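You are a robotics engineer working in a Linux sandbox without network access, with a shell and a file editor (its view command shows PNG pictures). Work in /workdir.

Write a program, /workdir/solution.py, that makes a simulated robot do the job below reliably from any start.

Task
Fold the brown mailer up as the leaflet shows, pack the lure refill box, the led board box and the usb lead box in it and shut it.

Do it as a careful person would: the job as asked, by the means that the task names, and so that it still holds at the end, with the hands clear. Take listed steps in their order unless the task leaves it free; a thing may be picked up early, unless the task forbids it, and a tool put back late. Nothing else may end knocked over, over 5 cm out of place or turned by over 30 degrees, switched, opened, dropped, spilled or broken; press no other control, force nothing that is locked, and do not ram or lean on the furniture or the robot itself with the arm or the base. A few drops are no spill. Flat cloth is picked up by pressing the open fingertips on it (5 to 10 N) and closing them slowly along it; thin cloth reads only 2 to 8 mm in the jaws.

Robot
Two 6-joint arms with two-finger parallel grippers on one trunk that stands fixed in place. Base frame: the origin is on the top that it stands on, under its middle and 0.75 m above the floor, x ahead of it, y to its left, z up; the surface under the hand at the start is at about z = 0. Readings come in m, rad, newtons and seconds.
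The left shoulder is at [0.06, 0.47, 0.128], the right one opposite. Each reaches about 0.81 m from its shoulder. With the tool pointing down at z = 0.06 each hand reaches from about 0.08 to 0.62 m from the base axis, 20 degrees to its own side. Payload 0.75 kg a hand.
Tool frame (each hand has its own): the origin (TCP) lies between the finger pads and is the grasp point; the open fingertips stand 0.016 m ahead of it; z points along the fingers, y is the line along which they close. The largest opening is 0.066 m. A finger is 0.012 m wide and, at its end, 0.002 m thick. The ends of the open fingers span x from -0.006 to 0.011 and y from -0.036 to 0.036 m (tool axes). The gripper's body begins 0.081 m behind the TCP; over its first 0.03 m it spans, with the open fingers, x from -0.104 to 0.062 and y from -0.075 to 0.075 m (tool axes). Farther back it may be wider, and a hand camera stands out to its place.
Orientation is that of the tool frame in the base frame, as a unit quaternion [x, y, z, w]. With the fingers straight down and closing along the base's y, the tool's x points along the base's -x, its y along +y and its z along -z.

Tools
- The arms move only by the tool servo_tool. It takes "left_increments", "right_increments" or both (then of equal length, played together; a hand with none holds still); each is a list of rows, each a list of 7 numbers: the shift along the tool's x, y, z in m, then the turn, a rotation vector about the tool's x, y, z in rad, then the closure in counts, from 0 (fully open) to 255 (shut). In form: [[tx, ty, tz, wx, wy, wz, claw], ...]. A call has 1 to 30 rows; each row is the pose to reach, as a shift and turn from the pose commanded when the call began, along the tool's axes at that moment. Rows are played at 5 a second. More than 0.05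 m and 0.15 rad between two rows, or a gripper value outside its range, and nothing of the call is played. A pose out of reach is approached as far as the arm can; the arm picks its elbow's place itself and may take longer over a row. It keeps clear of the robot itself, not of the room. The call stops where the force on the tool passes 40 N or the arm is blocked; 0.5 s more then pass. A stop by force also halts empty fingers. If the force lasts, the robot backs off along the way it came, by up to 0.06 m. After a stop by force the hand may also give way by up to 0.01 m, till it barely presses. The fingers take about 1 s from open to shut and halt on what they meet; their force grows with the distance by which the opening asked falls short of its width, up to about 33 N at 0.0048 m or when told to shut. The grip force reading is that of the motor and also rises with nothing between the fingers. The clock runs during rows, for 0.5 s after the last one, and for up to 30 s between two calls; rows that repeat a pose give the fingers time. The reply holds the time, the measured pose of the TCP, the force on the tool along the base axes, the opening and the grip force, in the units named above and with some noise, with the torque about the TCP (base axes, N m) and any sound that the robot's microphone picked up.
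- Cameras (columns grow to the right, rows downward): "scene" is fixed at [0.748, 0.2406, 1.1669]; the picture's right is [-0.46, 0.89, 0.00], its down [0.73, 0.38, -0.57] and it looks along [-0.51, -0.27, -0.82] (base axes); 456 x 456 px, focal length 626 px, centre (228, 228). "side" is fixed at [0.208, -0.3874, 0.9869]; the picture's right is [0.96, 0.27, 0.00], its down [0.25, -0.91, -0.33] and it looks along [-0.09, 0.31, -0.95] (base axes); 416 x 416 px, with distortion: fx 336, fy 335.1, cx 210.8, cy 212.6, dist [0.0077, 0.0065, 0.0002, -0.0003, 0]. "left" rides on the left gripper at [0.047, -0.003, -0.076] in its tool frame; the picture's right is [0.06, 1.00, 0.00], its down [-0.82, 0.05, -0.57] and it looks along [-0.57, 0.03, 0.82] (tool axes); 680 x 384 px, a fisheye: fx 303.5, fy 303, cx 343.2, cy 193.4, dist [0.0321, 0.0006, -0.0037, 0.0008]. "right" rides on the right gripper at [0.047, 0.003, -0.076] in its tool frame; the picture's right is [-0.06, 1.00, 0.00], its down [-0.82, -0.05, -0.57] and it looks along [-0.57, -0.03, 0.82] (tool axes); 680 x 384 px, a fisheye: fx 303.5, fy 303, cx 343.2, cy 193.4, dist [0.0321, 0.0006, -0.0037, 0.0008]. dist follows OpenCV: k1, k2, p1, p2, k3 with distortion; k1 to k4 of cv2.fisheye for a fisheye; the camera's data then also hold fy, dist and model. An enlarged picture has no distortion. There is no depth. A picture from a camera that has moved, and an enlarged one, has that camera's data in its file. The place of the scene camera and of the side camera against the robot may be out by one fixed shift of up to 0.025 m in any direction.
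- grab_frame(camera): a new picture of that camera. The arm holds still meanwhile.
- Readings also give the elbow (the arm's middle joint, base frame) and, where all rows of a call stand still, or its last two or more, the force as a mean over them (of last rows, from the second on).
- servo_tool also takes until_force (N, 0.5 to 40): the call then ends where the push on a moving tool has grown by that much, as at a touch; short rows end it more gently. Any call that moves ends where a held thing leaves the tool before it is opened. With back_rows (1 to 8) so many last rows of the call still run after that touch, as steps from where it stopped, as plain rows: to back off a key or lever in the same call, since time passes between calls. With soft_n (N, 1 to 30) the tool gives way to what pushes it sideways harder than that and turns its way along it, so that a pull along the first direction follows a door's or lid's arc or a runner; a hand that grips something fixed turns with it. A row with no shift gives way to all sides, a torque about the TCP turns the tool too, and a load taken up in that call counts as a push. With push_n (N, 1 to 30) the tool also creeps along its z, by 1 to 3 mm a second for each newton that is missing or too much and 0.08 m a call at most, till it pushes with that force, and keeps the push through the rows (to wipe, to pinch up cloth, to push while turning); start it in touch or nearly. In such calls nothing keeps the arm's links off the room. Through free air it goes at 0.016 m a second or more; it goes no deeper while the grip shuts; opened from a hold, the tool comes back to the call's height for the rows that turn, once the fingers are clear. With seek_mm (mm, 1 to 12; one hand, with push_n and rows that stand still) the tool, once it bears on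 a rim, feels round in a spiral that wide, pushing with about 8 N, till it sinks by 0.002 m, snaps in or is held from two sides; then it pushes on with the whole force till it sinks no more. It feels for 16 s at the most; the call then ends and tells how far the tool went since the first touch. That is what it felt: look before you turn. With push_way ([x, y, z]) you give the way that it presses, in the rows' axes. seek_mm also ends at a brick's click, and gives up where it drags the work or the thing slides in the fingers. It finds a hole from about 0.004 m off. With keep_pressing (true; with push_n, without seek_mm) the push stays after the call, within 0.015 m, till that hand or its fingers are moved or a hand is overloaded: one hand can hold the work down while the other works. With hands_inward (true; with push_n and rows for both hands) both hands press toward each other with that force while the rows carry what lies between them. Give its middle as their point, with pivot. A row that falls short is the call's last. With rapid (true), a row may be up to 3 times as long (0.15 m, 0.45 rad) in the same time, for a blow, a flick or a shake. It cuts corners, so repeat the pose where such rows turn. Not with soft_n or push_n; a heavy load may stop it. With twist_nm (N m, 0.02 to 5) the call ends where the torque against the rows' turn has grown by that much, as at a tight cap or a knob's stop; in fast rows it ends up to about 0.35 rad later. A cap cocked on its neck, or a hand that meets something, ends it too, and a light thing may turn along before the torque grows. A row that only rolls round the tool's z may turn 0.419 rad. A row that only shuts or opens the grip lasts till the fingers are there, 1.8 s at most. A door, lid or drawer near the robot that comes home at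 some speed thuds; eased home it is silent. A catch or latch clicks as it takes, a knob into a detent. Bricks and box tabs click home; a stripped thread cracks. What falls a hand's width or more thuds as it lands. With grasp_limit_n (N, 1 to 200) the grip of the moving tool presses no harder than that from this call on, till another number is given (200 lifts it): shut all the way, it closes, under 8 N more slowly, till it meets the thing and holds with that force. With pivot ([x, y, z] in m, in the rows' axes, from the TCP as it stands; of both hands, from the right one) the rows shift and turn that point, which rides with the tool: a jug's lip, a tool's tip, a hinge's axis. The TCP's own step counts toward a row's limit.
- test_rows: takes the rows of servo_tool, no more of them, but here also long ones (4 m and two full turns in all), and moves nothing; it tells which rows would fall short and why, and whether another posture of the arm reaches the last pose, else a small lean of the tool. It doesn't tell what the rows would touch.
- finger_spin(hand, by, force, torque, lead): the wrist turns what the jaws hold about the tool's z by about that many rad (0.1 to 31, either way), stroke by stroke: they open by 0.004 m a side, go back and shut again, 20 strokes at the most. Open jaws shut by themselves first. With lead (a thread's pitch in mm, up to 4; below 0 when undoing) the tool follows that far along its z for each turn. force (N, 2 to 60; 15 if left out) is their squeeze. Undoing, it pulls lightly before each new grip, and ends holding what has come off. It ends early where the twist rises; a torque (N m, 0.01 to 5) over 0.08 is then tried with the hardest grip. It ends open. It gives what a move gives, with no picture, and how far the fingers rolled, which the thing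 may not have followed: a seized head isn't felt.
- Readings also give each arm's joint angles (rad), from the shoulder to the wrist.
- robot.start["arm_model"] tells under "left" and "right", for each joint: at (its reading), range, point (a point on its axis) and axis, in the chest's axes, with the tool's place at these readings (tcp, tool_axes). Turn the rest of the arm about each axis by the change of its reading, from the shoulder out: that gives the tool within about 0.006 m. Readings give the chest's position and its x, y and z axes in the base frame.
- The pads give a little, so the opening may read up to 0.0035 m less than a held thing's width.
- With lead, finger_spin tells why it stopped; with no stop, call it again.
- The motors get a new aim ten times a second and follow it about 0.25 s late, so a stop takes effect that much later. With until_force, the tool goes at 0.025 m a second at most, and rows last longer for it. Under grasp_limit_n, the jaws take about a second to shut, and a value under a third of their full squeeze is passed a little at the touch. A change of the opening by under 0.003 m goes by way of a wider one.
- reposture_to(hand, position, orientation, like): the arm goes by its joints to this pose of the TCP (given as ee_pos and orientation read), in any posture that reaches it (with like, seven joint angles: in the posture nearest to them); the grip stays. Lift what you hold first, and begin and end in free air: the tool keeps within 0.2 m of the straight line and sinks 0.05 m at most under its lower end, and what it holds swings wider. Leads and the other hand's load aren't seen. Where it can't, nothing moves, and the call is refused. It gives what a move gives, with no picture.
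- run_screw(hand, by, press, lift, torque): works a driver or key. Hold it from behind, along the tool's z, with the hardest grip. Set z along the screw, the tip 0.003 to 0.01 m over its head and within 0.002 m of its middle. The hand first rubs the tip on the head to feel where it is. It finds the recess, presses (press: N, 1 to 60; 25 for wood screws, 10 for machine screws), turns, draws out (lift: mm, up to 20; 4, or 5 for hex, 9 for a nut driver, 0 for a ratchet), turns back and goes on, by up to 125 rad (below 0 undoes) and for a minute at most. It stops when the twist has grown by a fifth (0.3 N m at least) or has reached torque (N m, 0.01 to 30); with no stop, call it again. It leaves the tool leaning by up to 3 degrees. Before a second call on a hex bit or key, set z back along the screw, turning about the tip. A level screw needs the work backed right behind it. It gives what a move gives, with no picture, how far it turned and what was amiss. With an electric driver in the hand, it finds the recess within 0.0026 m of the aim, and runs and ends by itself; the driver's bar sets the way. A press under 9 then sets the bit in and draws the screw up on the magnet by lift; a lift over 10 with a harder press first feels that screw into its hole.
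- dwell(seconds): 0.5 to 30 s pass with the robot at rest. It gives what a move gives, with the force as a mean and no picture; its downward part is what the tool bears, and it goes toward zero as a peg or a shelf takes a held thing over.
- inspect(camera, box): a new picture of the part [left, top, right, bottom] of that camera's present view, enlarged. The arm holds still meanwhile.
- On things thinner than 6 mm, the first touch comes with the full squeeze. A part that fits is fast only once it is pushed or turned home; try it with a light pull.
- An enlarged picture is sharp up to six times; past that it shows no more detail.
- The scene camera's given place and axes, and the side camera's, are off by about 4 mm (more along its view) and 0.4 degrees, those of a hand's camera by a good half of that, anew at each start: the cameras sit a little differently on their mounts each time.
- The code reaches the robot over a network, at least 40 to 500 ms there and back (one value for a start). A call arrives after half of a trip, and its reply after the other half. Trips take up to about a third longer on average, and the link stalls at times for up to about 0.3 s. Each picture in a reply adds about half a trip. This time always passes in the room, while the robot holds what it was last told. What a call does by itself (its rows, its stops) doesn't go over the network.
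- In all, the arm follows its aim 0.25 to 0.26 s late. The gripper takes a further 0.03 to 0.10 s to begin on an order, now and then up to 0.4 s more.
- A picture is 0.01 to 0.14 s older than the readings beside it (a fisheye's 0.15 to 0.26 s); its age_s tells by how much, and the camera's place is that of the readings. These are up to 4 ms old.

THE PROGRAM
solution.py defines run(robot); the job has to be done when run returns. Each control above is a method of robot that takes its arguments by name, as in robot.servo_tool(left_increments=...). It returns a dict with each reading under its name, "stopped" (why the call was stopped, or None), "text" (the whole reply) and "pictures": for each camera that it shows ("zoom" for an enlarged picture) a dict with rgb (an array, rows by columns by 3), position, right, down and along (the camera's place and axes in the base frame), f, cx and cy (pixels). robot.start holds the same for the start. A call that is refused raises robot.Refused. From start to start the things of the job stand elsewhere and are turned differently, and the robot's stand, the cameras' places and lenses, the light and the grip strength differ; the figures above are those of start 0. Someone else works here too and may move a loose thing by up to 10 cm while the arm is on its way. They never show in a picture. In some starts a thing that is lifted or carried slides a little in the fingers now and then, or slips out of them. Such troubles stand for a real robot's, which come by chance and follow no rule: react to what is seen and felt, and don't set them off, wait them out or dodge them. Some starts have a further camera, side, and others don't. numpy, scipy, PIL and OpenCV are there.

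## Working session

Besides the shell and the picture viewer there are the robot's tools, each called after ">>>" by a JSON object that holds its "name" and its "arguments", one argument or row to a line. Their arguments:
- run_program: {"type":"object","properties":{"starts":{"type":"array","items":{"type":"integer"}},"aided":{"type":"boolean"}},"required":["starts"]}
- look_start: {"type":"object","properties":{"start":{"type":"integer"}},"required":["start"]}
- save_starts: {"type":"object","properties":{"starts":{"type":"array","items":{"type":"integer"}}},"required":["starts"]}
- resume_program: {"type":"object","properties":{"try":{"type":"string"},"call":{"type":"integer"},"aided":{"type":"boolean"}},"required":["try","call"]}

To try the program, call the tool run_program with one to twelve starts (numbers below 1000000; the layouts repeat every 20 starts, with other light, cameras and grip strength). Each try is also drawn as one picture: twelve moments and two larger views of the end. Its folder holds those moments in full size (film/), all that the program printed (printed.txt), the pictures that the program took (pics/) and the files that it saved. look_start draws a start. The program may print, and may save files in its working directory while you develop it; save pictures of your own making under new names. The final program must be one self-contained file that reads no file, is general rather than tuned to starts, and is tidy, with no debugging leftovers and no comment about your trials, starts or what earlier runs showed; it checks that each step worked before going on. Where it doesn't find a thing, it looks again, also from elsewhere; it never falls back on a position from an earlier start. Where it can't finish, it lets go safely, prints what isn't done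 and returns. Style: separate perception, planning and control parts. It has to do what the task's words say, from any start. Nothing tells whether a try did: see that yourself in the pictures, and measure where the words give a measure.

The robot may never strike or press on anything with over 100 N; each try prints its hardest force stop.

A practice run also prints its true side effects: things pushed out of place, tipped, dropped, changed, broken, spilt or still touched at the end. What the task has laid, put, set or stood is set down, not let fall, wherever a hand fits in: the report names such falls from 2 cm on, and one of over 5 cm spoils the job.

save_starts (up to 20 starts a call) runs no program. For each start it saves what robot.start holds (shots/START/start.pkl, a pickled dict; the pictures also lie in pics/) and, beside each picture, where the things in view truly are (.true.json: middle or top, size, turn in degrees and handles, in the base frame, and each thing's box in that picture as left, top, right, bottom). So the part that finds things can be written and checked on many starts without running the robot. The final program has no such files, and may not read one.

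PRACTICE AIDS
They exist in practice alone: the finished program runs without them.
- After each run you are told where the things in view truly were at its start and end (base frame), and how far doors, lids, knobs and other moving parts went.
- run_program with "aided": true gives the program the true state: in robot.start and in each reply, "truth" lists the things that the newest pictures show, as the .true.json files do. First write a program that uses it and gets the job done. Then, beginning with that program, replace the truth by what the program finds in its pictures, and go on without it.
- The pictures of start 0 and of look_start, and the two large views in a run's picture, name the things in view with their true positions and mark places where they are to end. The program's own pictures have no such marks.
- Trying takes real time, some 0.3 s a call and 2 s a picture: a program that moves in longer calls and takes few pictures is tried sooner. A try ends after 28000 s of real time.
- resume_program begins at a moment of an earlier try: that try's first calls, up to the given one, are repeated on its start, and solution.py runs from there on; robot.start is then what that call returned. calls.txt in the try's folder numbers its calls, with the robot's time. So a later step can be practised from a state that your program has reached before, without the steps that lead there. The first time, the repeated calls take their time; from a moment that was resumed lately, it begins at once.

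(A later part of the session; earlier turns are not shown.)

```bash
cd /workdir; cat src/e_planning.py; sed -n 1,260p src/e_strokes.py
```

```text
# ======================================================================================
# Planning
# ======================================================================================

NO_FORCE = np.zeros(3)
Key = namedtuple("Key", "tool opening force squeeze", defaults=(NO_FORCE, 0.0))


def dense(keys, stride, swivel):
    """The keys with more put between them, so that no step shifts or turns the tool by more than given."""
    out = [keys[0]]
    for a, b in zip(keys, keys[1:]):
        step = difference(a.tool, b.tool)
        count = int(np.ceil(max(np.linalg.norm(step[:3]) / stride, np.linalg.norm(step[3:]) / swivel,
                                np.linalg.norm(b.force - a.force) / 5, abs(b.opening - a.opening) / (5 if b.force.any() else 9), 1e-3)))
        for share in np.arange(1, count + 1) / count:
            out.append(Key(nudged(a.tool, share * step), *(u + share * (v - u) for u, v in zip(a[1:], b[1:]))))
    return out


def joint_path(waypoints, stride, swivel):
    """Joint angles along straight lines in joint space, spaced by the tool's shift and turn."""
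    out = [waypoints[0]]
    for a, b in zip(waypoints, waypoints[1:]):
        shares = np.linspace(0, 1, 41)
        T = links(a + shares[:, None] * (b - a))[0]
        shift = np.linalg.norm(np.diff(T[:, :3, 3], axis=0), axis=1)
        angle = np.arccos(np.clip((np.sum(T[1:, :3, :3] * T[:-1, :3, :3], (1, 2)) - 1) / 2, -1, 1))
        length = np.cumsum([0, *np.maximum(np.maximum(shift / stride, angle / swivel), np.abs(b - a).max() / 40 / 0.15)])
        count = max(1, int(np.ceil(length[-1])))
        out += [a + share * (b - a) for share in np.interp(np.arange(1, count + 1) / count * length[-1], length, shares)]
    return np.array(out)


def openings_along(path, first, last):
    """On a way through the air the jaws shut at once, but open only from halfway on."""
    return np.where(np.arange(len(path)) < len(path) // 2, min(first, last), last).astype(float)


def make_card_points(spacing=7.0):
    """Points that cover the blank, and the panel of each."""
    grid = np.stack(np.meshgrid(np.arange(-224, 225, spacing), np.arange(-119, 286, spacing)), -1).reshape(-1, 2)
    points, panels = [EDGES.point], [EDGES.panel]
    for index, panel in enumerate(PANELS.values()):
        inside = np.vstack([grid[panel.beyond(grid) < -2], panel.outline])
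        points.append(np.column_stack([inside, np.full(len(inside), CARD / 2)]))
        panels.append(np.full(len(inside), index))
    return np.vstack(points), np.concatenate(panels)


CARD_POINTS, CARD_PANELS = make_card_points()


def card_points(frames):
    T = np.array([frames[name] for name in NAMES])[CARD_PANELS]
    return np.einsum("nij,nj->ni", T[:, :3, :3], CARD_POINTS) + T[:, :3, 3]


def box_gap(points, half):
    excess = np.abs(points) - half
    return np.linalg.norm(np.maximum(excess, 0), axis=-1) + np.minimum(excess.max(-1), 0)


def post_gap(points, centre, radius, height):
    return np.maximum(np.linalg.norm(points[..., :2] - centre[:2], axis=-1) - radius, points[..., 2] - height)


class Room:
    """The things that stay where they are. Gaps are measured from any stack of points."""

    CELL, CORNER, CELLS = 6.0, vec(-300, -620, 3), (190, 207, 60)

    def __init__(self, blank, board, leaflet, hands):
        """The table is only trusted under the hands' first places and a little beyond what stands on it."""
        self.board, self.leaflet = board, leaflet
        corners = vec((-1, -1, 0), (-1, 1, 0), (1, 1, 0), (1, -1, 0)) / 2
        feet = [apply(blank, EDGES.point), apply(board, corners * BOARD_SIZE), apply(leaflet, corners * LEAFLET_SIZE),
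                0.93 * np.array(hands), *(shoulder + corners * 2 * BASE_RADIUS for shoulder in SHOULDERS.values())]
        self.table = Polygon(np.vstack(feet)[:, :2])
        self.table.offsets += 40

    @staticmethod
    def pole_gap(points):
        way = unit(POLE_HIGH - POLE_LOW)
        offset = points - POLE_LOW
        shaft = np.linalg.norm(offset - np.maximum(offset @ way, 0)[..., None] * way, axis=-1) - POLE_RADIUS
        return np.minimum(shaft, post_gap(points, POLE_LOW, FOOT_RADIUS, POLE_LOW[2]))

    @staticmethod
    def base_gap(points):
        points = np.concatenate([points[..., :1], np.abs(points[..., 1:2]), points[..., 2:]], -1)
        shoulder = SHOULDERS["left"]
        return np.minimum.reduce([post_gap(points, shoulder, BASE_RADIUS, 170), post_gap(points, shoulder, PLATE_RADIUS, 25),
                                  box_gap(points - (shoulder * vec(1, 1, 0) - 135 * X), vec(75, 55, 75))])

    def things_gap(self, points):
        local = apply(inverse(self.board), points)
        board = np.minimum(box_gap(local, BOARD_SIZE * vec(0.5, 0.5, 1)), box_gap(local, vec(52, 128, 30)))
        local = apply(inverse(self.leaflet), points)
        slope = (local + LEAFLET_SIZE[1] / 2 * Y) @ unit(vec(0, -LEAFLET_SIZE[2], LEAFLET_RUN))
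        return np.minimum(board, np.maximum(box_gap(local, LEAFLET_SIZE * vec(0.5, 0.5, 1)), slope) - 10)

    def gap(self, points):
        """The robot keeps some distance from itself, which counts as part of it."""
        return np.minimum(np.minimum(self.pole_gap(points), self.base_gap(points)) - 15, self.things_gap(points))

    def fields(self):
        """The gap on a grid, for a hand and for card. Card that lies flat passes under the robot's feet."""
        points = np.moveaxis(np.indices(self.CELLS, np.float32), 0, -1) * self.CELL + self.CORNER
        pole, base, things = (np.array([gap(layer) for layer in points], np.float32)
                              for gap in (self.pole_gap, self.base_gap, self.things_gap))
        for_hand = np.minimum(np.minimum(pole, base) - 15, things)
        pole[:, :, 0], base[:, :, 0] = np.inf, base[:, :, 0] + 45
        return {"hand": for_hand, "card": np.minimum(np.minimum(pole, base), things)}

    def coarse_gap(self, points, of="hand"):
        cells = np.moveaxis((points - self.CORNER) / self.CELL + 0.5, -1, 0).astype(int)
        return self.fields[of].ravel()[np.ravel_multi_index(cells, self.CELLS, mode="clip")]

    def card_gap(self, places, points):
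        """For a stack of places: how far these points of the mailer are from the fixed things."""
        points = points[np.unique(np.round(points / 22), axis=0, return_index=True)[1]]
        return np.concatenate([self.coarse_gap(points @ np.swapaxes(part[:, :3, :3], 1, 2) + part[:, None, :3, 3], "card").min(1)
                               for part in np.array_split(places, len(places) // 1000 + 1)])

    def support(self, places, spots):
        """For a stack of places: how far these spots of the mailer's plane lie within the table's rim."""
        xy = spots @ np.swapaxes(places[:, :2, :2], 1, 2) + places[:, None, :2, 3]
        return -self.table.beyond(xy).max(1)

    def arm_gap(self, chain, q, opening, coarse=False):
        """For a stack of postures: how far hand and arm are from the fixed things."""
        skin, balls = hand_skin(chain.tool(q), opening), chain.spheres(q)
        arm = np.minimum(np.minimum(self.pole_gap(balls) - 15, self.things_gap(balls)), balls[..., 2]) - ARM_RADII
        return np.minimum((self.coarse_gap if coarse else self.gap)(skin).min((-1, -2)), arm.min(-1))


class Surroundings:
    """All that one arm has to keep clear of while it travels: room, table, card and the other arm."""

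    def __init__(self, chain, room, card, other):
        self.chain, self.room, self.card, self.other = chain, room, card, other

    def gaps(self, path, opening):
        body = Body(self.chain, path, opening)
        gaps = np.minimum.reduce([self.room.arm_gap(self.chain, path, opening), body.skins[..., 2].min(1), body.gaps(self.other) - 32])
        for i, (T, opening, balls) in enumerate(zip(body.tools, body.openings, body.balls)):
            gaps[i] = min(gaps[i], hand_distances(T, opening, self.card).min(),
                          (cdist(self.card[::5], balls[6:]) - ARM_RADII[6:]).min())
        return gaps

    def passable(self, waypoints, openings, ends, clearance):
        """Whether the way keeps so far clear; near its ends it may be as tight as they are."""
        for stride in (70, 20):
            path = joint_path(waypoints, stride, stride / 200)
            travel = np.cumsum([0, *np.linalg.norm(np.diff(self.chain.tool(path)[:, :3, 3], axis=0), axis=1)])
            needed = np.minimum(ends[0] + clearance / 170 * travel, ends[1] + clearance / 170 * (travel[-1] - travel)) - 3
            if np.any(self.gaps(path, openings_along(path, *openings)) < np.minimum(needed, clearance)):
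                return False
        return True

    def route(self, start, goal, openings, clearance):
        """Waypoints in joint space from start to goal, or None."""
        ends = self.gaps(np.array([start, goal]), vec(min(openings), openings[1]))
        rng = np.random.default_rng(0)

        def drawn_off(q, up, back):
            T = self.chain.tool(q)
            return np.clip(self.chain.joints(nudged(T, vec(*(up * Z - back * T[:3, 2]), 0, 0, 0))), JOINT_LOW, JOINT_HIGH)

        def ways_out(q):
            tucked = q - vec(0, 0.45, -0.3, 0, 0, 0)
            return [[], [drawn_off(q, 60, 0)], [drawn_off(q, 30, 60)], [drawn_off(q, 150, 0)], [drawn_off(q, 90, 90)],
                    [drawn_off(q, 40, 30), np.clip(tucked, JOINT_LOW, JOINT_HIGH)]]

        options = [a + b[::-1] for a in ways_out(start) for b in ways_out(goal)]
        for _ in range(90):
            high = (start + goal) / 2 + rng.normal(0, [0.5, 0.2, 0.3, 0.4, 0.3, 0.5]) - vec(0, 0.6, 0, 0, 0, 0)
            a, b = (ways_out(q)[rng.integers(6)] for q in (start, goal))
            options.append(a + [np.clip(high, JOINT_LOW, JOINT_HIGH)] + b[::-1])
        options = [[start, *vias, goal] for vias in options]
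        for waypoints in sorted(options, key=lambda w: np.abs(np.diff(w, axis=0) * vec(2, 2, 2, 1, 1, 0.6)).max(1).sum()):
            if self.passable(waypoints, openings, ends, clearance):
                return waypoints[1:]
        return None


def viewpoints(chain, target, distances, tilts, count, rng):
    """Postures in which the hand's camera looks at the target."""
    azimuth, roll = rng.uniform(-np.pi, np.pi, (2, count))
    tilt = rad(rng.uniform(*tilts, count))
    camera = spin(2, azimuth) @ spin(1, np.pi - tilt) @ spin(2, roll)
    R = camera @ turn(Y * np.arctan2(-CAMERA_LOOKS[0], CAMERA_LOOKS[2]) * 0.75)
    eye = target - rng.uniform(*distances, (count, 1)) * camera[..., 2]
    q = chain.joints(stack_poses(R, eye - R @ CAMERA_AT))
    return q[joint_room(q) > 0.05]


# ---- Strokes: what a hand does to the mailer, laid out in the mailer's own frame ----

TUCKED = 66


class Shape:
    """The mailer folded in some way, in its own frame."""

    def __init__(self, folds, place=np.eye(4)):
        self.folds, self.place = folds, place
        self.frames = Mailer(place, folds).frames()

    def degrees(self, name):
        return float(np.degrees(self.folds[name]))

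    def but(self, changes):
        """The same with some creases at other angles, given in degrees."""
        return Shape({**self.folds, **{name: rad(angle) for name, angle in changes.items()}}, self.place)

    def rocked(self, s, degrees):
        """The same tilted so that side s goes up, with its lowest point just off the table."""
        tilt = pose(turn(-s * rad(degrees) * Y))
        return Shape(self.folds, pose(p=(5 - apply(tilt, card_points(self.frames))[:, 2].min()) * Z) @ tilt)

    def toward(self, changes, count):
        """The shapes on the way from this one to those changes."""
        return [self.but({name: (1 - share) * self.degrees(name) + share * angle for name, angle in changes.items()})
                for share in np.linspace(0, 1, count)]

    def at(self, name, reach, along, depth=0.0):
        """Points given from a panel's hinge: toward its end, along the hinge, and off its middle plane (inward)."""
        panel = PANELS[name]
        return apply(self.frames[name], panel.hinge + scaled(reach, panel.outward) + scaled(along, panel.axis) + scaled(depth, Z))

    def way(self, name, direction):
        return self.frames[name][:3, :3] @ direction

    def cloud(self):
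        """Points on the card and their panels; of what lies flat only a few, sunk out of the fingertips' way."""
        points = card_points(self.frames)
        raised = points[:, 2] > 6
        return (np.vstack([points[raised], points[~raised][::40] - 9 * Z]),
                np.append(CARD_PANELS[raised], CARD_PANELS[~raised][::40]))

    def behind(self, names, R, reach, along, opening=0.0, finger=0, gap=0.0):
        """Where a fingertip is when it just touches the first panel's outer face there, or its flank any of the panels."""
        normal, spot = self.way(names[0], Z), self.at(names[0], reach, along, -CARD / 2)
        rim = np.vstack([apply(self.frames[name], EDGES.point[EDGES.panel == NAMES.index(name)] - CARD / 2 * Z) for name in names])
        local = ((rim - spot[..., None, :]) @ R + finger_end(opening, finger)[..., None, :]).astype(np.float32)
        depth = tip_extent(R, normal)
        for normals, offsets in list(zip(PIECE_NORMALS, piece_offsets(opening)))[:len(FINGERS):2]:
            slope = (normal @ R @ normals.T).astype(np.float32).T[..., None] + 1e-9
            passes = (offsets.astype(np.float32)[:, None, None] - np.moveaxis(local @ normals.T.astype(np.float32), -1, 0)) / slope
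            enters, leaves = np.where(slope < 0, passes, -np.inf).max(0), np.where(slope > 0, passes, np.inf).min(0)
            depth = np.maximum(depth, np.where(enters < leaves, leaves, 0).max(-1))
        return spot - scaled(depth + gap, normal)


Phase = namedtuple("Phase", "leg shape opening force squeeze touching")


class Strokes:
    """Many ways to do one thing: the phases are common to all, the tool's poses differ."""

    MARGINS = vec(*[2] * len(FINGERS), *[8] * len(PALM))

    def __init__(self, touches, ways, costs, grip=(200, 200), wait=0):
        """grip limits the jaws' force as they take hold, and afterward; wait is how many seconds the crease is held."""
        self.touches, self.ways, self.costs = np.array([name in touches for name in NAMES]), ways, costs
        self.grip, self.wait = grip, wait
        self.phases, self.poses, self.verdicts = [], [], {}

    def add(self, leg, shape, R, point, opening, finger=0, force=NO_FORCE, squeeze=0.0, touching=True):
        """A phase with the end of one finger's pad (finger -1 or 1, 0 for between both) at the point."""
        self.poses.append(stack_poses(R, point - (R @ finger_end(opening, finger)[..., None])[..., 0]))
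        self.phases.append(Phase(leg, shape, opening, force, squeeze, touching))

    def tools(self):
        return np.stack(self.poses, 1)

    def openings(self):
        return vec(*(phase.opening for phase in self.phases))

    def above_table(self):
        lows = np.min([hand_lows(tools, phase.opening) for tools, phase in zip(self.poses, self.phases)], 0)
        return (lows[:, :len(FINGERS)].min(1) > -2.5) & (lows[:, len(FINGERS):].min(1) > 8)

    def clears(self, index, cloud=None):
        """Whether the hand keeps off all card but what its fingers are to touch; while it holds, off the card in the cloud."""
        for i, (tool, phase) in list(enumerate(zip(self.tools[index], self.phases)))[::-1]:
            points, panels = cloud if cloud and i >= self.holding[0] else phase.shape.cloud
            gaps = hand_distances(tool, phase.opening, points)
            if phase.touching:
                gaps[:len(FINGERS), self.touches[panels]] = np.inf
            if (gaps.min(1) < self.MARGINS).any():
                return False
        return True

    def sound(self, index):
        if index not in self.verdicts:
            self.verdicts[index] = self.above_table[index] and self.clears(index)
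        return self.verdicts[index]

    def swept(self, count=None):
        """The card in all shapes that it takes during the first so many phases."""
        clouds = [shape.cloud for shape in {id(phase.shape): phase.shape for phase in self.phases[:count]}.values()]
        points, panels = (np.concatenate(part) for part in zip(*clouds))
        kept = np.unique(np.round(points / 7) @ vec(1, 1e3, 1e6), return_index=True)[1]
        return points[kept], panels[kept]

    def holding(self):
        """The phase in which a holding hand stays while the other works."""
        return [max(i for i, phase in enumerate(self.phases) if phase.leg in ("grip", "down", "shift", "lead"))]

    def shape_after(self, leg):
        return [phase.shape for phase in self.phases if phase.leg == leg][-1]

    def keys(self, index, place, *legs):
        return [Key(place @ tool, phase.opening, place[:3, :3] @ phase.force, phase.squeeze)
                for tool, phase in zip(self.tools[index], self.phases) if phase.leg in legs]


def combinations(**options):
    """All combinations of the options, as a record array."""
    return np.rec.fromarrays([grid.ravel() for grid in np.meshgrid(*options.values())], names=list(options))


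def finger_end(opening, finger):
    return vec(TIP_X, 0, TIP) + scaled(finger * opening / 2, Y)


def leaning(outward, out, aside, flip):
    """Tools that close along `outward` and lean that way by `out` and along the crease by `aside` degrees."""
    out, aside = rad(out), rad(aside)
    up = scaled(np.cos(aside), scaled(np.cos(out), Z) + scaled(np.sin(out), outward)) + scaled(np.sin(aside), np.cross(outward, Z))
    closing = scaled(flip, scaled(np.cos(out), outward) - scaled(np.sin(out), Z))
    return np.stack([np.cross(up, closing), closing, -up], -1)


def pointing(azimuth, lean, roll):
    """Tools whose hand leans toward the azimuth; all in degrees."""
    return spin(2, rad(azimuth)) @ spin(1, rad(lean)) @ spin(2, rad(roll)) @ np.diag([-1.0, 1, -1])


def tip_extent(R, direction):
    """How far the shut fingers' end stands out from its middle in a direction."""
    return np.abs(direction @ R) @ vec(6, 2.3, 0)


def settled(degrees):
    """About where a crease comes to rest after being folded so far."""
    return max(0.62 * degrees - 8, 0)


def stand_on(strokes, shape, R, anvil, opening, height, press):
    """The phases in which the inner fingertip comes straight down on the card from a height."""
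    inner = -strokes.ways.flip
    strokes.add("hover", shape, R, anvil + height * Z, opening, inner)
    strokes.add("near", shape, R, anvil + 4 * Z, opening, inner)
    strokes.add("set", shape, R, anvil, opening, inner, press / 5)
    strokes.add("set", shape, R, anvil, opening, inner, press)


def feel_for_edge(strokes, shape, outward, R, anvil, opening, press):
    """The same for flat card: the outer fingertip slides over the table till it shoves the card's edge along."""
    ways = strokes.ways
    steep, edge = leaning(outward, 9, ways.aside, ways.flip), anvil + opening * outward - CARD * Z
    for leg, beyond, height, force in (("hover", 12, 16, 0), ("near", 12, 4, 0), ("set", 12, 0, 3), ("set", 4, 0, 3), ("set", -3, 0, 3)):
        strokes.add(leg, shape, steep, edge + beyond * outward + height * Z, opening, ways.flip, -force * Z)
    strokes.add("set", shape, R, anvil, opening, -ways.flip, press / 3)
    strokes.add("set", shape, R, anvil, opening, -ways.flip, press)


def on_card(panel, ways, reach):
    """Where a fingertip stands on the flat card, so far from a panel's hinge."""
    return panel.hinge + scaled(ways.along, panel.axis) + reach * panel.outward + scaled(CARD / 2 + 6 * np.abs(np.sin(rad(ways.aside))), Z)


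Pry = namedtuple("Pry", "tilt first_grip eased grip press")


def scissors(shape, name, places, lean, pry):
    """One fingertip stands on a panel's crease while the other grips its end; then the hand rolls over.

    A flat panel is taken gently, and never gripped so hard that the inner finger would slide on the card.
    A panel that already stands steeply slides up the finger as the jaws shut, till it is pinched.
    """
    panel, start, press = PANELS[name], shape.degrees(name), -pry.press * Z
    length, flat, steep = panel.length, start < 6, start > 32
    seat = length - OPEN if flat else max(length * np.cos(rad(start)) - 59.5, -0.8)
    after = shape.but({name: settled(lean + (78 if steep else start))})

    def span(lead):
        return max(length * (np.cos(rad(lead)) - 0.15 * np.sin(rad(lead)) * (not flat)) - seat, 2)

    def add(leg, angle):
        lead = start + (90 - start) * steep * angle / lean
        turned, rolled = shape.but({name: lead + angle}), turn(panel.axis * rad(angle)) @ R
        point = anvil + 2.3 * np.sin(rad(angle)) * Z
        strokes.add(leg, turned, rolled, point, span(lead), inner, press, 12)
        return turned, rolled, point, span(lead)

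    ways = combinations(along=places, aside=(-32, -16, 0, 16, 32), flip=(-1, 1))
    strokes = Strokes([name, panel.parent], ways, np.abs(ways.aside) / 40, grip=(pry.first_grip, pry.grip))
    R, inner = leaning(panel.outward, pry.tilt, ways.aside, ways.flip), -ways.flip
    anvil = on_card(panel, ways, seat - 3 * flat)
    if flat:
        feel_for_edge(strokes, shape, panel.outward, R, anvil, span(0), press)
        for angle in np.zeros(4):
            add("grip", angle)
        for angle in np.linspace(0, pry.eased, 4)[1:]:
            add("raise", angle)
        for angle in (pry.eased, pry.eased, 8, 12, 17, 24):
            add("fold", angle)
    else:
        stand_on(strokes, shape, R, anvil, min(span(start) + 22, 65), 14 + length * np.sin(rad(start)), press)
        add("grip", 0)
        add("fold", lean / 3)
    add("fold", lean * 2 / 3)
    turned, R, point, opening = add("fold", lean)
    strokes.add("open", turned, R, point, opening, inner, press / 3)
    strokes.add("open", turned, R, point, OPEN, inner, press / 3)
    strokes.add("leave", after, R, point + 3 * Z, OPEN, inner)
    strokes.add("leave", after, R, point + 10 * Z - (50 if steep else 25) * R[..., 2], OPEN, inner)
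    return strokes


def cracks(shape, name, places, angle):
    """Like a nutcracker: one fingertip stands well inside a raised wall, the other presses the wall down toward it."""
    panel, start, press, lean = PANELS[name], shape.degrees(name), -15 * Z, 32
    inside = min(58 - panel.length * np.cos(rad(start)), 44)
    ways = combinations(along=places, aside=(-32, -16, 0, 16, 32), flip=(-1, 1))
    strokes = Strokes([name, panel.parent], ways, np.abs(ways.aside) / 40, wait=10)
    after = shape.but({name: settled(angle) + 2})

    def span(wall, hand):
        wall, between = rad(wall), rad(wall - hand)
        at_tip = (inside * np.sin(wall) + CARD / 2) / np.sin(between)
        at_end = inside * np.cos(rad(hand)) + panel.length * (np.cos(between) - 0.14 * np.sin(between))
        return min(max(at_tip, at_end), 65)

    def add(leg, shape, hand, opening, **more):
        strokes.add(leg, shape, leaning(panel.outward, -hand, ways.aside, ways.flip), anvil, opening, -ways.flip, **more)

    anvil = on_card(panel, ways, -inside)
    stand_on(strokes, shape, leaning(panel.outward, 0, ways.aside, ways.flip), anvil, 65, 77, press)
    for wall, hand in ((max(start, 85), lean / 2), (100, lean), (125, lean), (angle, lean)):
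        add("fold", shape.but({name: wall}), hand, span(wall, hand), force=press, squeeze=3.0 * (wall > 100))
    add("open", shape.but({name: 125}), lean, span(125, lean), force=press / 2)
    add("open", after, lean, 65, force=press / 4)
    add("leave", after, 10, 65, force=press / 8)
    anvil = anvil + 75 * Z
    add("leave", after, 10, 65)
```

```bash
cd /workdir; sed -n 260,624p src/e_strokes.py
```

```text
    add("leave", after, 10, 65)
    return strokes


def pinches(shape, name, places, course, asides=range(-45, 46, 15)):
    """Pinch a panel's end and lead it through a course of legs, shapes and forces."""
    panel, depth, wide = PANELS[name], 20, 26.0
    ways = combinations(along=places, aside=asides, flip=(-1, 1))
    strokes = Strokes([name], ways, np.abs(ways.aside) / 60)
    held, reach = leaning(panel.outward, 90, ways.aside, ways.flip), panel.length - depth
    R, spot = shape.way(name, held), shape.at(name, reach, ways.along)
    strokes.add("hover", shape, R, spot - scaled(depth - 2 + 26 / np.cos(rad(ways.aside)), R[..., 2]), wide, touching=False)
    strokes.add("near", shape, R, spot, wide)
    for leg, led, force in [("grip", shape, NO_FORCE), *course]:
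        R, spot = led.way(name, held), led.at(name, reach, ways.along)
        strokes.add(leg, led, R, spot, CARD, force=force, squeeze=9)
    strokes.add("open", led, R, spot, wide + 10)
    strokes.add("leave", led, R, spot - 45 * R[..., 2], wide + 10)
    return strokes


def then_press_floor(strokes, shape, push):
    """Go on from pinches of the front wall: the hand lets go of it and presses on the floor behind it."""
    strokes.phases[-2:] = [phase._replace(leg="shift") for phase in strokes.phases[-2:]]
    strokes.poses[-1] = pose(p=25 * Z) @ strokes.poses[-1]
    R = leaning(-Y, 26, strokes.ways.aside / 6, strokes.ways.flip)
    tip = scaled(strokes.ways.along / 2, -X) + 4 * Y + scaled(CARD + tip_extent(R, Z), Z)
    for leg, back, share in (("shift", 105, 0), ("shift", 5, 0), ("shift", 0, 0.2), ("shift", 0, 1), ("leave", 5, 0), ("leave", 80, 0)):
        strokes.add(leg, shape, R, tip - back * R[..., 2], 0, force=-share * push * Z)
    return strokes


def slip_under(strokes, shape, R, tip, aside):
    """The phases in which the shut fingers come down beside flat card, and go in under it once it is rocked up."""
    strokes.add("hover", shape, R, tip + 1.25 * aside + 20 * Z, 0, touching=False)
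    strokes.add("near", shape, R, tip + aside, 0, touching=False)


def pushes(shape, crease, angle, names, spots, leans, wait=0, lifted=None, follows=(0, 0.25, 0.5), gives=0, rest=None):
    """Fold a crease to an angle by pushing on the first of the named panels from behind with the shut fingers.

    spots gives the fingertips' place on the panel (reach, along) for angles of the crease.
    Where the panel lies flat, lifted is the shape in which it rests on the fingers at first.
    The hand turns along with the panel by one of the shares in follows; the panel's parent gives by some degrees.
    """
    first, name, parent = lifted or shape, names[0], PANELS[crease].parent
    start, hinge = first.degrees(crease), shape.way(crease, PANELS[crease].axis)
    way, after = first.toward({crease: angle}, 8), shape.but({crease: rest or max(settled(angle - 6), start)})
    if gives:
        way = [pushed.but({parent: shape.degrees(parent) + gives * np.cos(pushed.folds[crease])}) for pushed in way]
        after = after.but({parent: min(shape.degrees(parent), 76)})
    ways = combinations(azimuth=range(0, 360, 15), lean=leans, roll=range(0, 360, 45), follow=follows, rise=(0, 20)[:1 + bool(gives)])

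    def turned(pushed):
        share = (pushed.degrees(crease) - start) / (angle - start)
        follow = Rotation.from_rotvec(scaled(ways.follow * share * rad(angle - start), hinge)).as_matrix()
        return follow @ pointing(ways.azimuth, ways.lean - ways.rise * max(share, 0) ** 2, ways.roll)

    def spot(pushed):
        return [np.interp(pushed.degrees(crease), list(spots), part) for part in zip(*spots.values())]

    fingers = np.array([turned(pushed)[..., 2] for pushed in way])
    facing = np.array([z @ pushed.way(name, Z) for z, pushed in zip(fingers, way)])
    outward = np.sign(spot(first)[1]) * shape.way(name, PANELS[name].axis)
    from_side = fingers[0] @ outward < -0.45 if len(names) > 1 else True
    apt = from_side & (facing.min(0) > (-0.45 if len(names) > 1 else -0.3)) & (facing[-1] > -0.25) & (fingers.max(0)[:, 2] < -0.2)
    ways, facing = ways[apt], facing[[0, -1]][:, apt]
    strokes = Strokes(names, ways, ways.lean / 200 + ways.follow / 4 + 0.5 * ramp(facing, 0.2, -0.45).sum(0), wait=wait)

    def tips(pushed, gap=0.0):
        return turned(pushed), pushed.behind(names, turned(pushed), *spot(pushed), gap=gap)

    def add(leg, pushed, gap=0.0, back=0.0):
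        R, tip = tips(pushed, gap)
        strokes.add(leg, pushed, R, tip - back * R[..., 2], 0, touching=not gap)

    if lifted:
        slip_under(strokes, shape, *tips(lifted), 24 * outward + 28 * Y)
        add("near", lifted)
    else:
        add("hover", shape, 9, 35)
        add("near", shape, 9)
    for pushed in way[1:]:
        add("fold", pushed)
    for pushed in way[-2::-1]:
        if pushed.folds[crease] > after.folds[crease]:
            add("back", pushed)
    add("back", after, 12)
    add("leave", after, 14, 35)
    return strokes


def rolls(shape, s, lifted=None):
    """Raise a side wall and roll its inner wall in: one finger pushes the inner wall round, the other backs the outer.

    The push comes close to the inner wall's root, so that the top strip's crease gives first and the strip caps the ears.
    """
    outer, top, inner, ears = ("outer", s), ("top", s), ("inner", s), [("front ear", s), ("back ear", s)]
    first = lifted or shape
    start, bent = first.degrees(outer), first.degrees(top) + first.degrees(inner)
    ways = combinations(along=(-24, -12, 0, 12, 24), aside=(-30, -20, -10, 0, 10, 20, 30), flip=(-1, 1))
    strokes = Strokes([outer, top, inner, *ears], ways, np.abs(ways.aside) / 50 + np.abs(ways.along) / 100)

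    def tips(raised, rolled, lean, reach, gap=0.0):
        strip = np.interp(rolled, (bent, max(bent + 1, 102)), (first.degrees(top), 90))
        now = shape.but({outer: raised, top: strip, inner: rolled - strip, **dict.fromkeys(ears if raised > 80 else (), 90)})
        R = leaning(s * X, lean, ways.aside, ways.flip)
        tip, outward = now.behind([inner], R, reach, ways.along, gap=gap), now.way(inner, s * X)
        return now, R, tip + scaled(np.maximum(tip_extent(R, Z) + 4 - tip[:, 2], 0) / max(outward[2], 0.3), outward)

    def add(leg, raised, rolled, lean, reach, opening=None, gap=0.0, back=0.0):
        now, R, tip = tips(raised, rolled, lean, reach, gap)
        if opening is None:
            opening = min((OUTER_X + 2.5 - np.median(s * tip[:, 0])) / np.cos(rad(lean)), OPEN)
        strokes.add(leg, now, R, tip - back * R[..., 2], opening, -ways.flip, touching=not gap)
        return now, R

    reach = np.interp(start + bent, (35, 70), (42, 34))
    if lifted:
        slip_under(strokes, shape, *tips(start, bent, 46, reach)[1:], 32 * s * X)
        add("near", start, bent, 46, reach, 0)
    else:
        add("hover", start, bent, 46, reach, 0, gap=4, back=30)
        add("near", start, bent, 46, reach, 0, gap=4)
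    for raised, opening in zip(np.linspace(start, 90, 6)[1:], (0, 0, 15, 40, 55)):
        add("raise", raised, bent + 6, 48 - raised / 12, 40 - raised / 5.5, opening)
    for rolled, opening in zip(np.linspace(bent + 6, max(bent + 12, 98), 4)[1:], (55, 50, None)):
        add("fold", 90, rolled, 42 - rolled / 12, 24, opening)
    add("fold", 90, 112, 24, 28)
    add("finish", 90, 130, 15, 36)
    add("finish", 90, 148, 6, 42)
    done, R = add("finish", 90, 165, 0, 44)
    done = done.but({top: 90, inner: 90})
    middle = done.at(outer, 21, ways.along, (TOP_X - INNER_X) / -2)
    strokes.add("finish", done, R, middle, 10, squeeze=10)
    strokes.add("open", done, R, middle, 30)
    strokes.add("open", done, R, middle + 14 * s * X + 6 * Z, OPEN)
    strokes.add("leave", done, R, middle + 14 * s * X + 62 * Z, OPEN)
    return strokes


def presses(shape, xs, ys, push=16.0, leans=(0, 16, 32, 46), turns=range(0, 360, 45), level=CARD):
    """Hold the mailer by pressing the shut fingers on card that lies flat, or on top of a side wall."""
    ways = combinations(x=xs, y=ys, azimuth=range(0, 360, 30), lean=leans, roll=turns)
    ways = ways[(ways.lean > 0) | (ways.azimuth == 0)]
    strokes = Strokes([(part, s) for part in ("outer", "top", "inner") for s in SIDES] * (level > CARD), ways, ways.lean / 80)
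    R = pointing(ways.azimuth, ways.lean, ways.roll)
    tip = np.column_stack([ways.x, ways.y, level + tip_extent(R, Z)])
    strokes.add("hover", shape, R, tip + 12 * Z - 25 * R[..., 2], 0)
    strokes.add("near", shape, R, tip + 5 * Z, 0)
    strokes.add("set", shape, R, tip, 0, force=-push / 5 * Z)
    strokes.add("grip", shape, R, tip, 0, force=-push * Z)
    strokes.add("leave", shape, R, tip + 5 * Z, 0)
    strokes.add("leave", shape, R, tip + 12 * Z - 25 * R[..., 2], 0)
    return strokes


def backstops(shape):
    """Keep the mailer from sliding back by standing both open fingertips against its back wall."""
    ways = combinations(x=(-30, 0, 30), lean=(44, 50, 56), flip=(-1, 1))
    strokes = Strokes(["back"], ways, np.abs(ways.x) / 100)
    R = leaning(X, 0, -ways.lean, ways.flip)
    tips = shape.at("back", 45, ways.x, -CARD / 2) + scaled(tip_extent(R, Y), Y)
    for leg, gap, back in (("hover", 10, 30), ("near", 6, 0), ("grip", -1.5, 0), ("leave", 10, 30)):
        strokes.add(leg, shape, R, tips + gap * Y - back * R[..., 2], OPEN)
    return strokes


def clasps(shape, name, angle, reach, y, asides, wait):
    """Fold a flap onto its panel: one finger pushes it round, the other goes behind the panel, and the jaws close on both.

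    y tells where the fingertips are in the flat blank. The hand leans from the side toward the blank's end by one of the asides.
    """
    s, parent = name[1], PANELS[name].parent
    start, rest = shape.degrees(name), settled(angle)
    ways = combinations(aside=asides, swing=(0, 14, 28), flip=(-1, 1))
    strokes = Strokes([name, parent], ways, np.abs(ways.aside - np.mean(asides)) / 80 + ways.swing / 60, wait=wait)

    def add(leg, folded, gap=0.0, back=0.0):
        now, out = shape.but({name: folded}), np.interp(folded, (0, 120, 160), (112, 96, 88))
        R = shape.way(parent, leaning(s * X, out + ways.swing * ramp(folded, 90, 0), -s * np.sign(y) * ways.aside, ways.flip))
        tip = now.behind([name], R, reach, -s * y, gap=gap) if folded < 125 else now.at(name, reach, -s * y, -CARD / 2)
        height = reach * np.sin(rad(folded)) + CARD
        opening = min(ramp(folded, 25, 60) * (height + 24 * ramp(folded, 140, 100) + gap), OPEN)
        strokes.add(leg, now, R, tip - back * R[..., 2], opening, -ways.flip, squeeze=1.5 * (folded > 125), touching=not gap)

    add("hover", start, 9, 40)
    add("near", start, 9)
    for folded in (15, 30, 45, 60, 80, 100, 120, 140):
        if folded > start + 5:
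            add("fold", folded)
    add("fold", angle)
    for folded in (140, 120):
        add("back", folded)
    add("back", rest, 8)
    add("leave", rest, 10, 40)
    return strokes


def lid_angle(shape):
    """How far the lid has come down from upright, in degrees."""
    return shape.degrees("back") + shape.degrees("lid") - 90


def closes(shape, extra):
    """Bring the lid down by its tuck flap, with one fingertip leading the flap in behind the front wall.

    The other fingertip then takes over on the lid and presses it home.
    """
    ways = combinations(along=(-30, 0, 30), aside=(-30, -15, 0, 15, 30), flip=(-1, 1))
    strokes = Strokes(["tuck", "lid", "front"], ways, np.abs(ways.aside) / 50 + np.abs(ways.along) / 100, wait=20)
    first, bent = lid_angle(shape), shape.degrees("tuck")

    def add(leg, name, lid, tuck, lean, push=0.0, gap=0.0):
        now = shape.but({"lid": lid + 90 - shape.degrees("back"), "tuck": tuck})
        R, normal = leaning(-Y, lean, ways.aside, ways.flip), now.way(name, Z)
        reach, finger = (36, ways.flip) if name == "tuck" else (62, -ways.flip)
        tip = now.at(name, reach, ways.along, -CARD / 2) - scaled(6 * np.abs(normal @ R)[:, 0], normal)
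        strokes.add(leg, now, R, tip + gap * Z, 60, finger, push * normal)

    if first < TUCKED:
        add("hover", "tuck", first, bent, 0, gap=45)
        add("near", "tuck", first, bent, 0, gap=9)
        for lid, tuck, lean in ((first + 10, bent + 20, 0), (25, 90, 0), (38, 106 + extra, 5), (50, 116 + extra, 12),
                                (60, 119 + extra, 20), (67, 115 + extra, 24)):
            add("fold", "tuck", max(lid, min(first + 8, 52)), max(tuck, bent + 20), lean, 4)
        add("fold", "lid", 68, 104, 10, 2)
    else:
        add("hover", "lid", first, bent, -8, gap=35)
        add("near", "lid", first, bent, -8, gap=6)
    for lid, lean, push in ((76, 0, 4), (84, -8, 6), (91, -8, 9 + extra / 2)):
        if lid > first:
            add("fold", "lid", lid, 92, lean, push)
    add("open", "lid", 90, 90, -8, gap=4)
    add("leave", "lid", 90, 90, -8, gap=50)
    return strokes


GRASPS = combinations(aside=range(14, 39, 3), flip=(-1, 1))


def picks(parcel, grasps):
    """Lift a small box by its long sides; laid out in that box's frame."""
    strokes = Strokes([], grasps, np.abs(grasps.aside - 20) / 20 + (grasps.flip < 0), grip=(15, 15))
    R, tips = leaning(X, 0, grasps.aside, grasps.flip), 5 * Z
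    for leg, back, ahead in (("hover", 85, 32), ("near", 28, 0), ("set", 0, 0)):
        strokes.add(leg, None, R, tips + R @ vec(ahead, 0, -back), OPEN)
    for leg, back in (("grip", 0), ("leave", 85)):
        strokes.add(leg, None, R, tips - back * R[..., 2], parcel.size[0], squeeze=OPEN)
    return strokes


def stows(shape, parcel, level, grasps):
    """Set a small box down in the middle of the mailer, which is filled up to a level. The lid may give way a little."""
    strokes = Strokes([], grasps, np.zeros(len(grasps)))
    R, tips = leaning(X, 0, grasps.aside, grasps.flip), vec(0, 6, level + 5)
    shape, above = shape.but({"lid": 83 - shape.degrees("back")}), WALL + 28 - level
    for leg, height in (("hover", above), ("near", 10), ("set", -1.5)):
        strokes.add(leg, shape, R, tips + height * Z, parcel.size[0], squeeze=OPEN)
    for leg, height in (("open", 0), ("leave", above)):
        strokes.add(leg, shape, R, tips + height * Z, OPEN)
    return strokes


# ---- Which arm plays which stroke, and where the mailer has to stand for it ----

class Choice(namedtuple("Choice", "cost side strokes index joints")):
    def keys(self, place, *legs):
        return self.strokes.keys(self.index, place, *legs)


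Plan = namedtuple("Plan", "cost work hold")


def comfort(q):
    """The cost of playing each row of postures; infinite where the arm cannot."""
    room = joint_room(q).min(-1)
    smooth = np.abs(np.diff(q, axis=-2)).max((-1, -2), initial=0) < 1.3
    cramped = ramp(q[..., 2].max(-1), 2.2, 2.6)
    return np.where((room > 0) & smooth, 2 * ramp(room, 0.45, 0) ** 2 + ramp(q[..., 4].min(-1), 0.8, 0.2) + 1.5 * cramped, np.inf)


class Step:
    """The strokes that would do one step, and the holds of which the other hand has to take one."""

    def __init__(self, strokes, holds=None, sides=tuple(SHOULDERS)):
        self.strokes, self.holds, self.sides = strokes, holds, sides
        self.held = len(list(itertools.takewhile(lambda phase: phase.leg != "finish", strokes.phases)))
        self.swept = strokes.swept()
        first = strokes.phases[0].shape.frames
        moves = [any(np.abs(phase.shape.frames[name] - first[name]).max() > 0.01 for phase in strokes.phases) for name in NAMES]
        self.moving = self.swept[0][np.array(moves)[self.swept[1]] & (self.swept[0][:, 2] > 0)]
        if holds and any(phase.leg == "rock" for phase in holds.phases):
            points = holds.shape_after("rock").cloud[0]
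            self.moving = np.vstack([self.moving, points[points[:, 2] > 0]])
        self.hold_clears = functools.cache(lambda index: holds.above_table[index] and holds.clears(index, self.swept))

    @staticmethod
    def playable(strokes, chain, place):
        indices = np.flatnonzero(strokes.above_table)
        q = chain.joints(place @ strokes.tools[indices])
        costs = comfort(q) + strokes.costs[indices]
        for i in np.argsort(costs)[:np.isfinite(costs).sum()]:
            yield Choice(costs[i], chain.side, strokes, indices[i], q[i])

    def room_left(self, room, places):
        """How far the moving card stays from the fixed things, and the fingertips from the table's rim."""
        tips = self.strokes.tools[0] @ vec(0, 0, TIP, 1)
        spots = np.vstack([PANELS["floor"].outline, tips[tips[:, 2] < 12, :2]])
        return np.minimum(room.card_gap(places, self.moving), room.support(places, spots) + 20)

    def choose(self, chains, room, place, margin=0):
        """The best stroke and arm for it with the mailer at this place, and a hold that keeps out of its way."""
        def free(choice):
            return room.arm_gap(chains[choice.side], choice.joints, choice.strokes.openings, coarse=True).min() > 10 + margin

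        if self.room_left(room, place[None])[0] < -3:
            return None
        options = heapq.merge(*(self.playable(self.strokes, chains[side], place) for side in self.sides), key=lambda c: c.cost)
        grips, best = {}, None
        for work in itertools.islice((c for c in options if self.strokes.sound(c.index) and free(c)), 10):
            if self.holds is None:
                return Plan(work.cost, work, None)
            if best and work.cost > best.work.cost + 0.3:
                break
            other = OTHER[work.side]
            if other not in grips:
                grips[other] = (c for c in self.playable(self.holds, chains[other], place) if self.hold_clears(c.index) and free(c))
            grips[other], holds = itertools.tee(grips[other])
            body = Body(chains[work.side], work.joints[:self.held], self.strokes.openings[:self.held])
            for hold in itertools.islice(holds, 120):
                if best and work.cost + hold.cost > best.cost:
                    break
                if body.gaps(Body(chains[other], hold.joints[self.holds.holding], self.holds.openings[self.holds.holding])).min() > 26 + margin:
                    best = Plan(work.cost + hold.cost, work, hold)
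        return best

    def promise(self, chains, places):
        """For many places at once, about what the step would cost there if only the arms' reach counted."""
        def least(strokes, good, phases):
            if strokes is None:
                return dict.fromkeys(chains, 0)
            order = np.random.default_rng(0).permutation(np.flatnonzero(strokes.above_table))
            picked = list(itertools.islice(filter(good, order), 30))
            tools = strokes.tools[picked][:, phases]
            return {side: np.concatenate([
                (comfort(chain.joints(part[:, None, None] @ tools)[..., None, :]).max(-1) + strokes.costs[picked]).min(-1, initial=np.inf)
                for part in np.array_split(places, len(places) // 200 + 1)]) for side, chain in chains.items()}

        last = max(i for i, phase in enumerate(self.strokes.phases) if phase.leg in ("fold", "finish", "set"))
        works, holds = least(self.strokes, self.strokes.sound, [1, (1 + last) // 2, last]), least(self.holds, self.hold_clears, [2])
        return np.min([works[side] + holds[OTHER[side]] for side in self.sides], 0)


class Stowing(Step):
    """A step for the arm that has to fetch a box first, for which it needs room beside the mailer."""

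    def __init__(self, strokes, side, source):
        super().__init__(strokes, sides=[side])
        self.source = source

    def room_left(self, room, places):
        spots = (np.linalg.inv(places) @ self.source)[:, :2, 3]
        needed = np.where(self.swept[0][::5, 2] > WALL + 10, 150, 75)
        return (cdist(spots, self.swept[0][::5, :2]) - needed).min(1)
```

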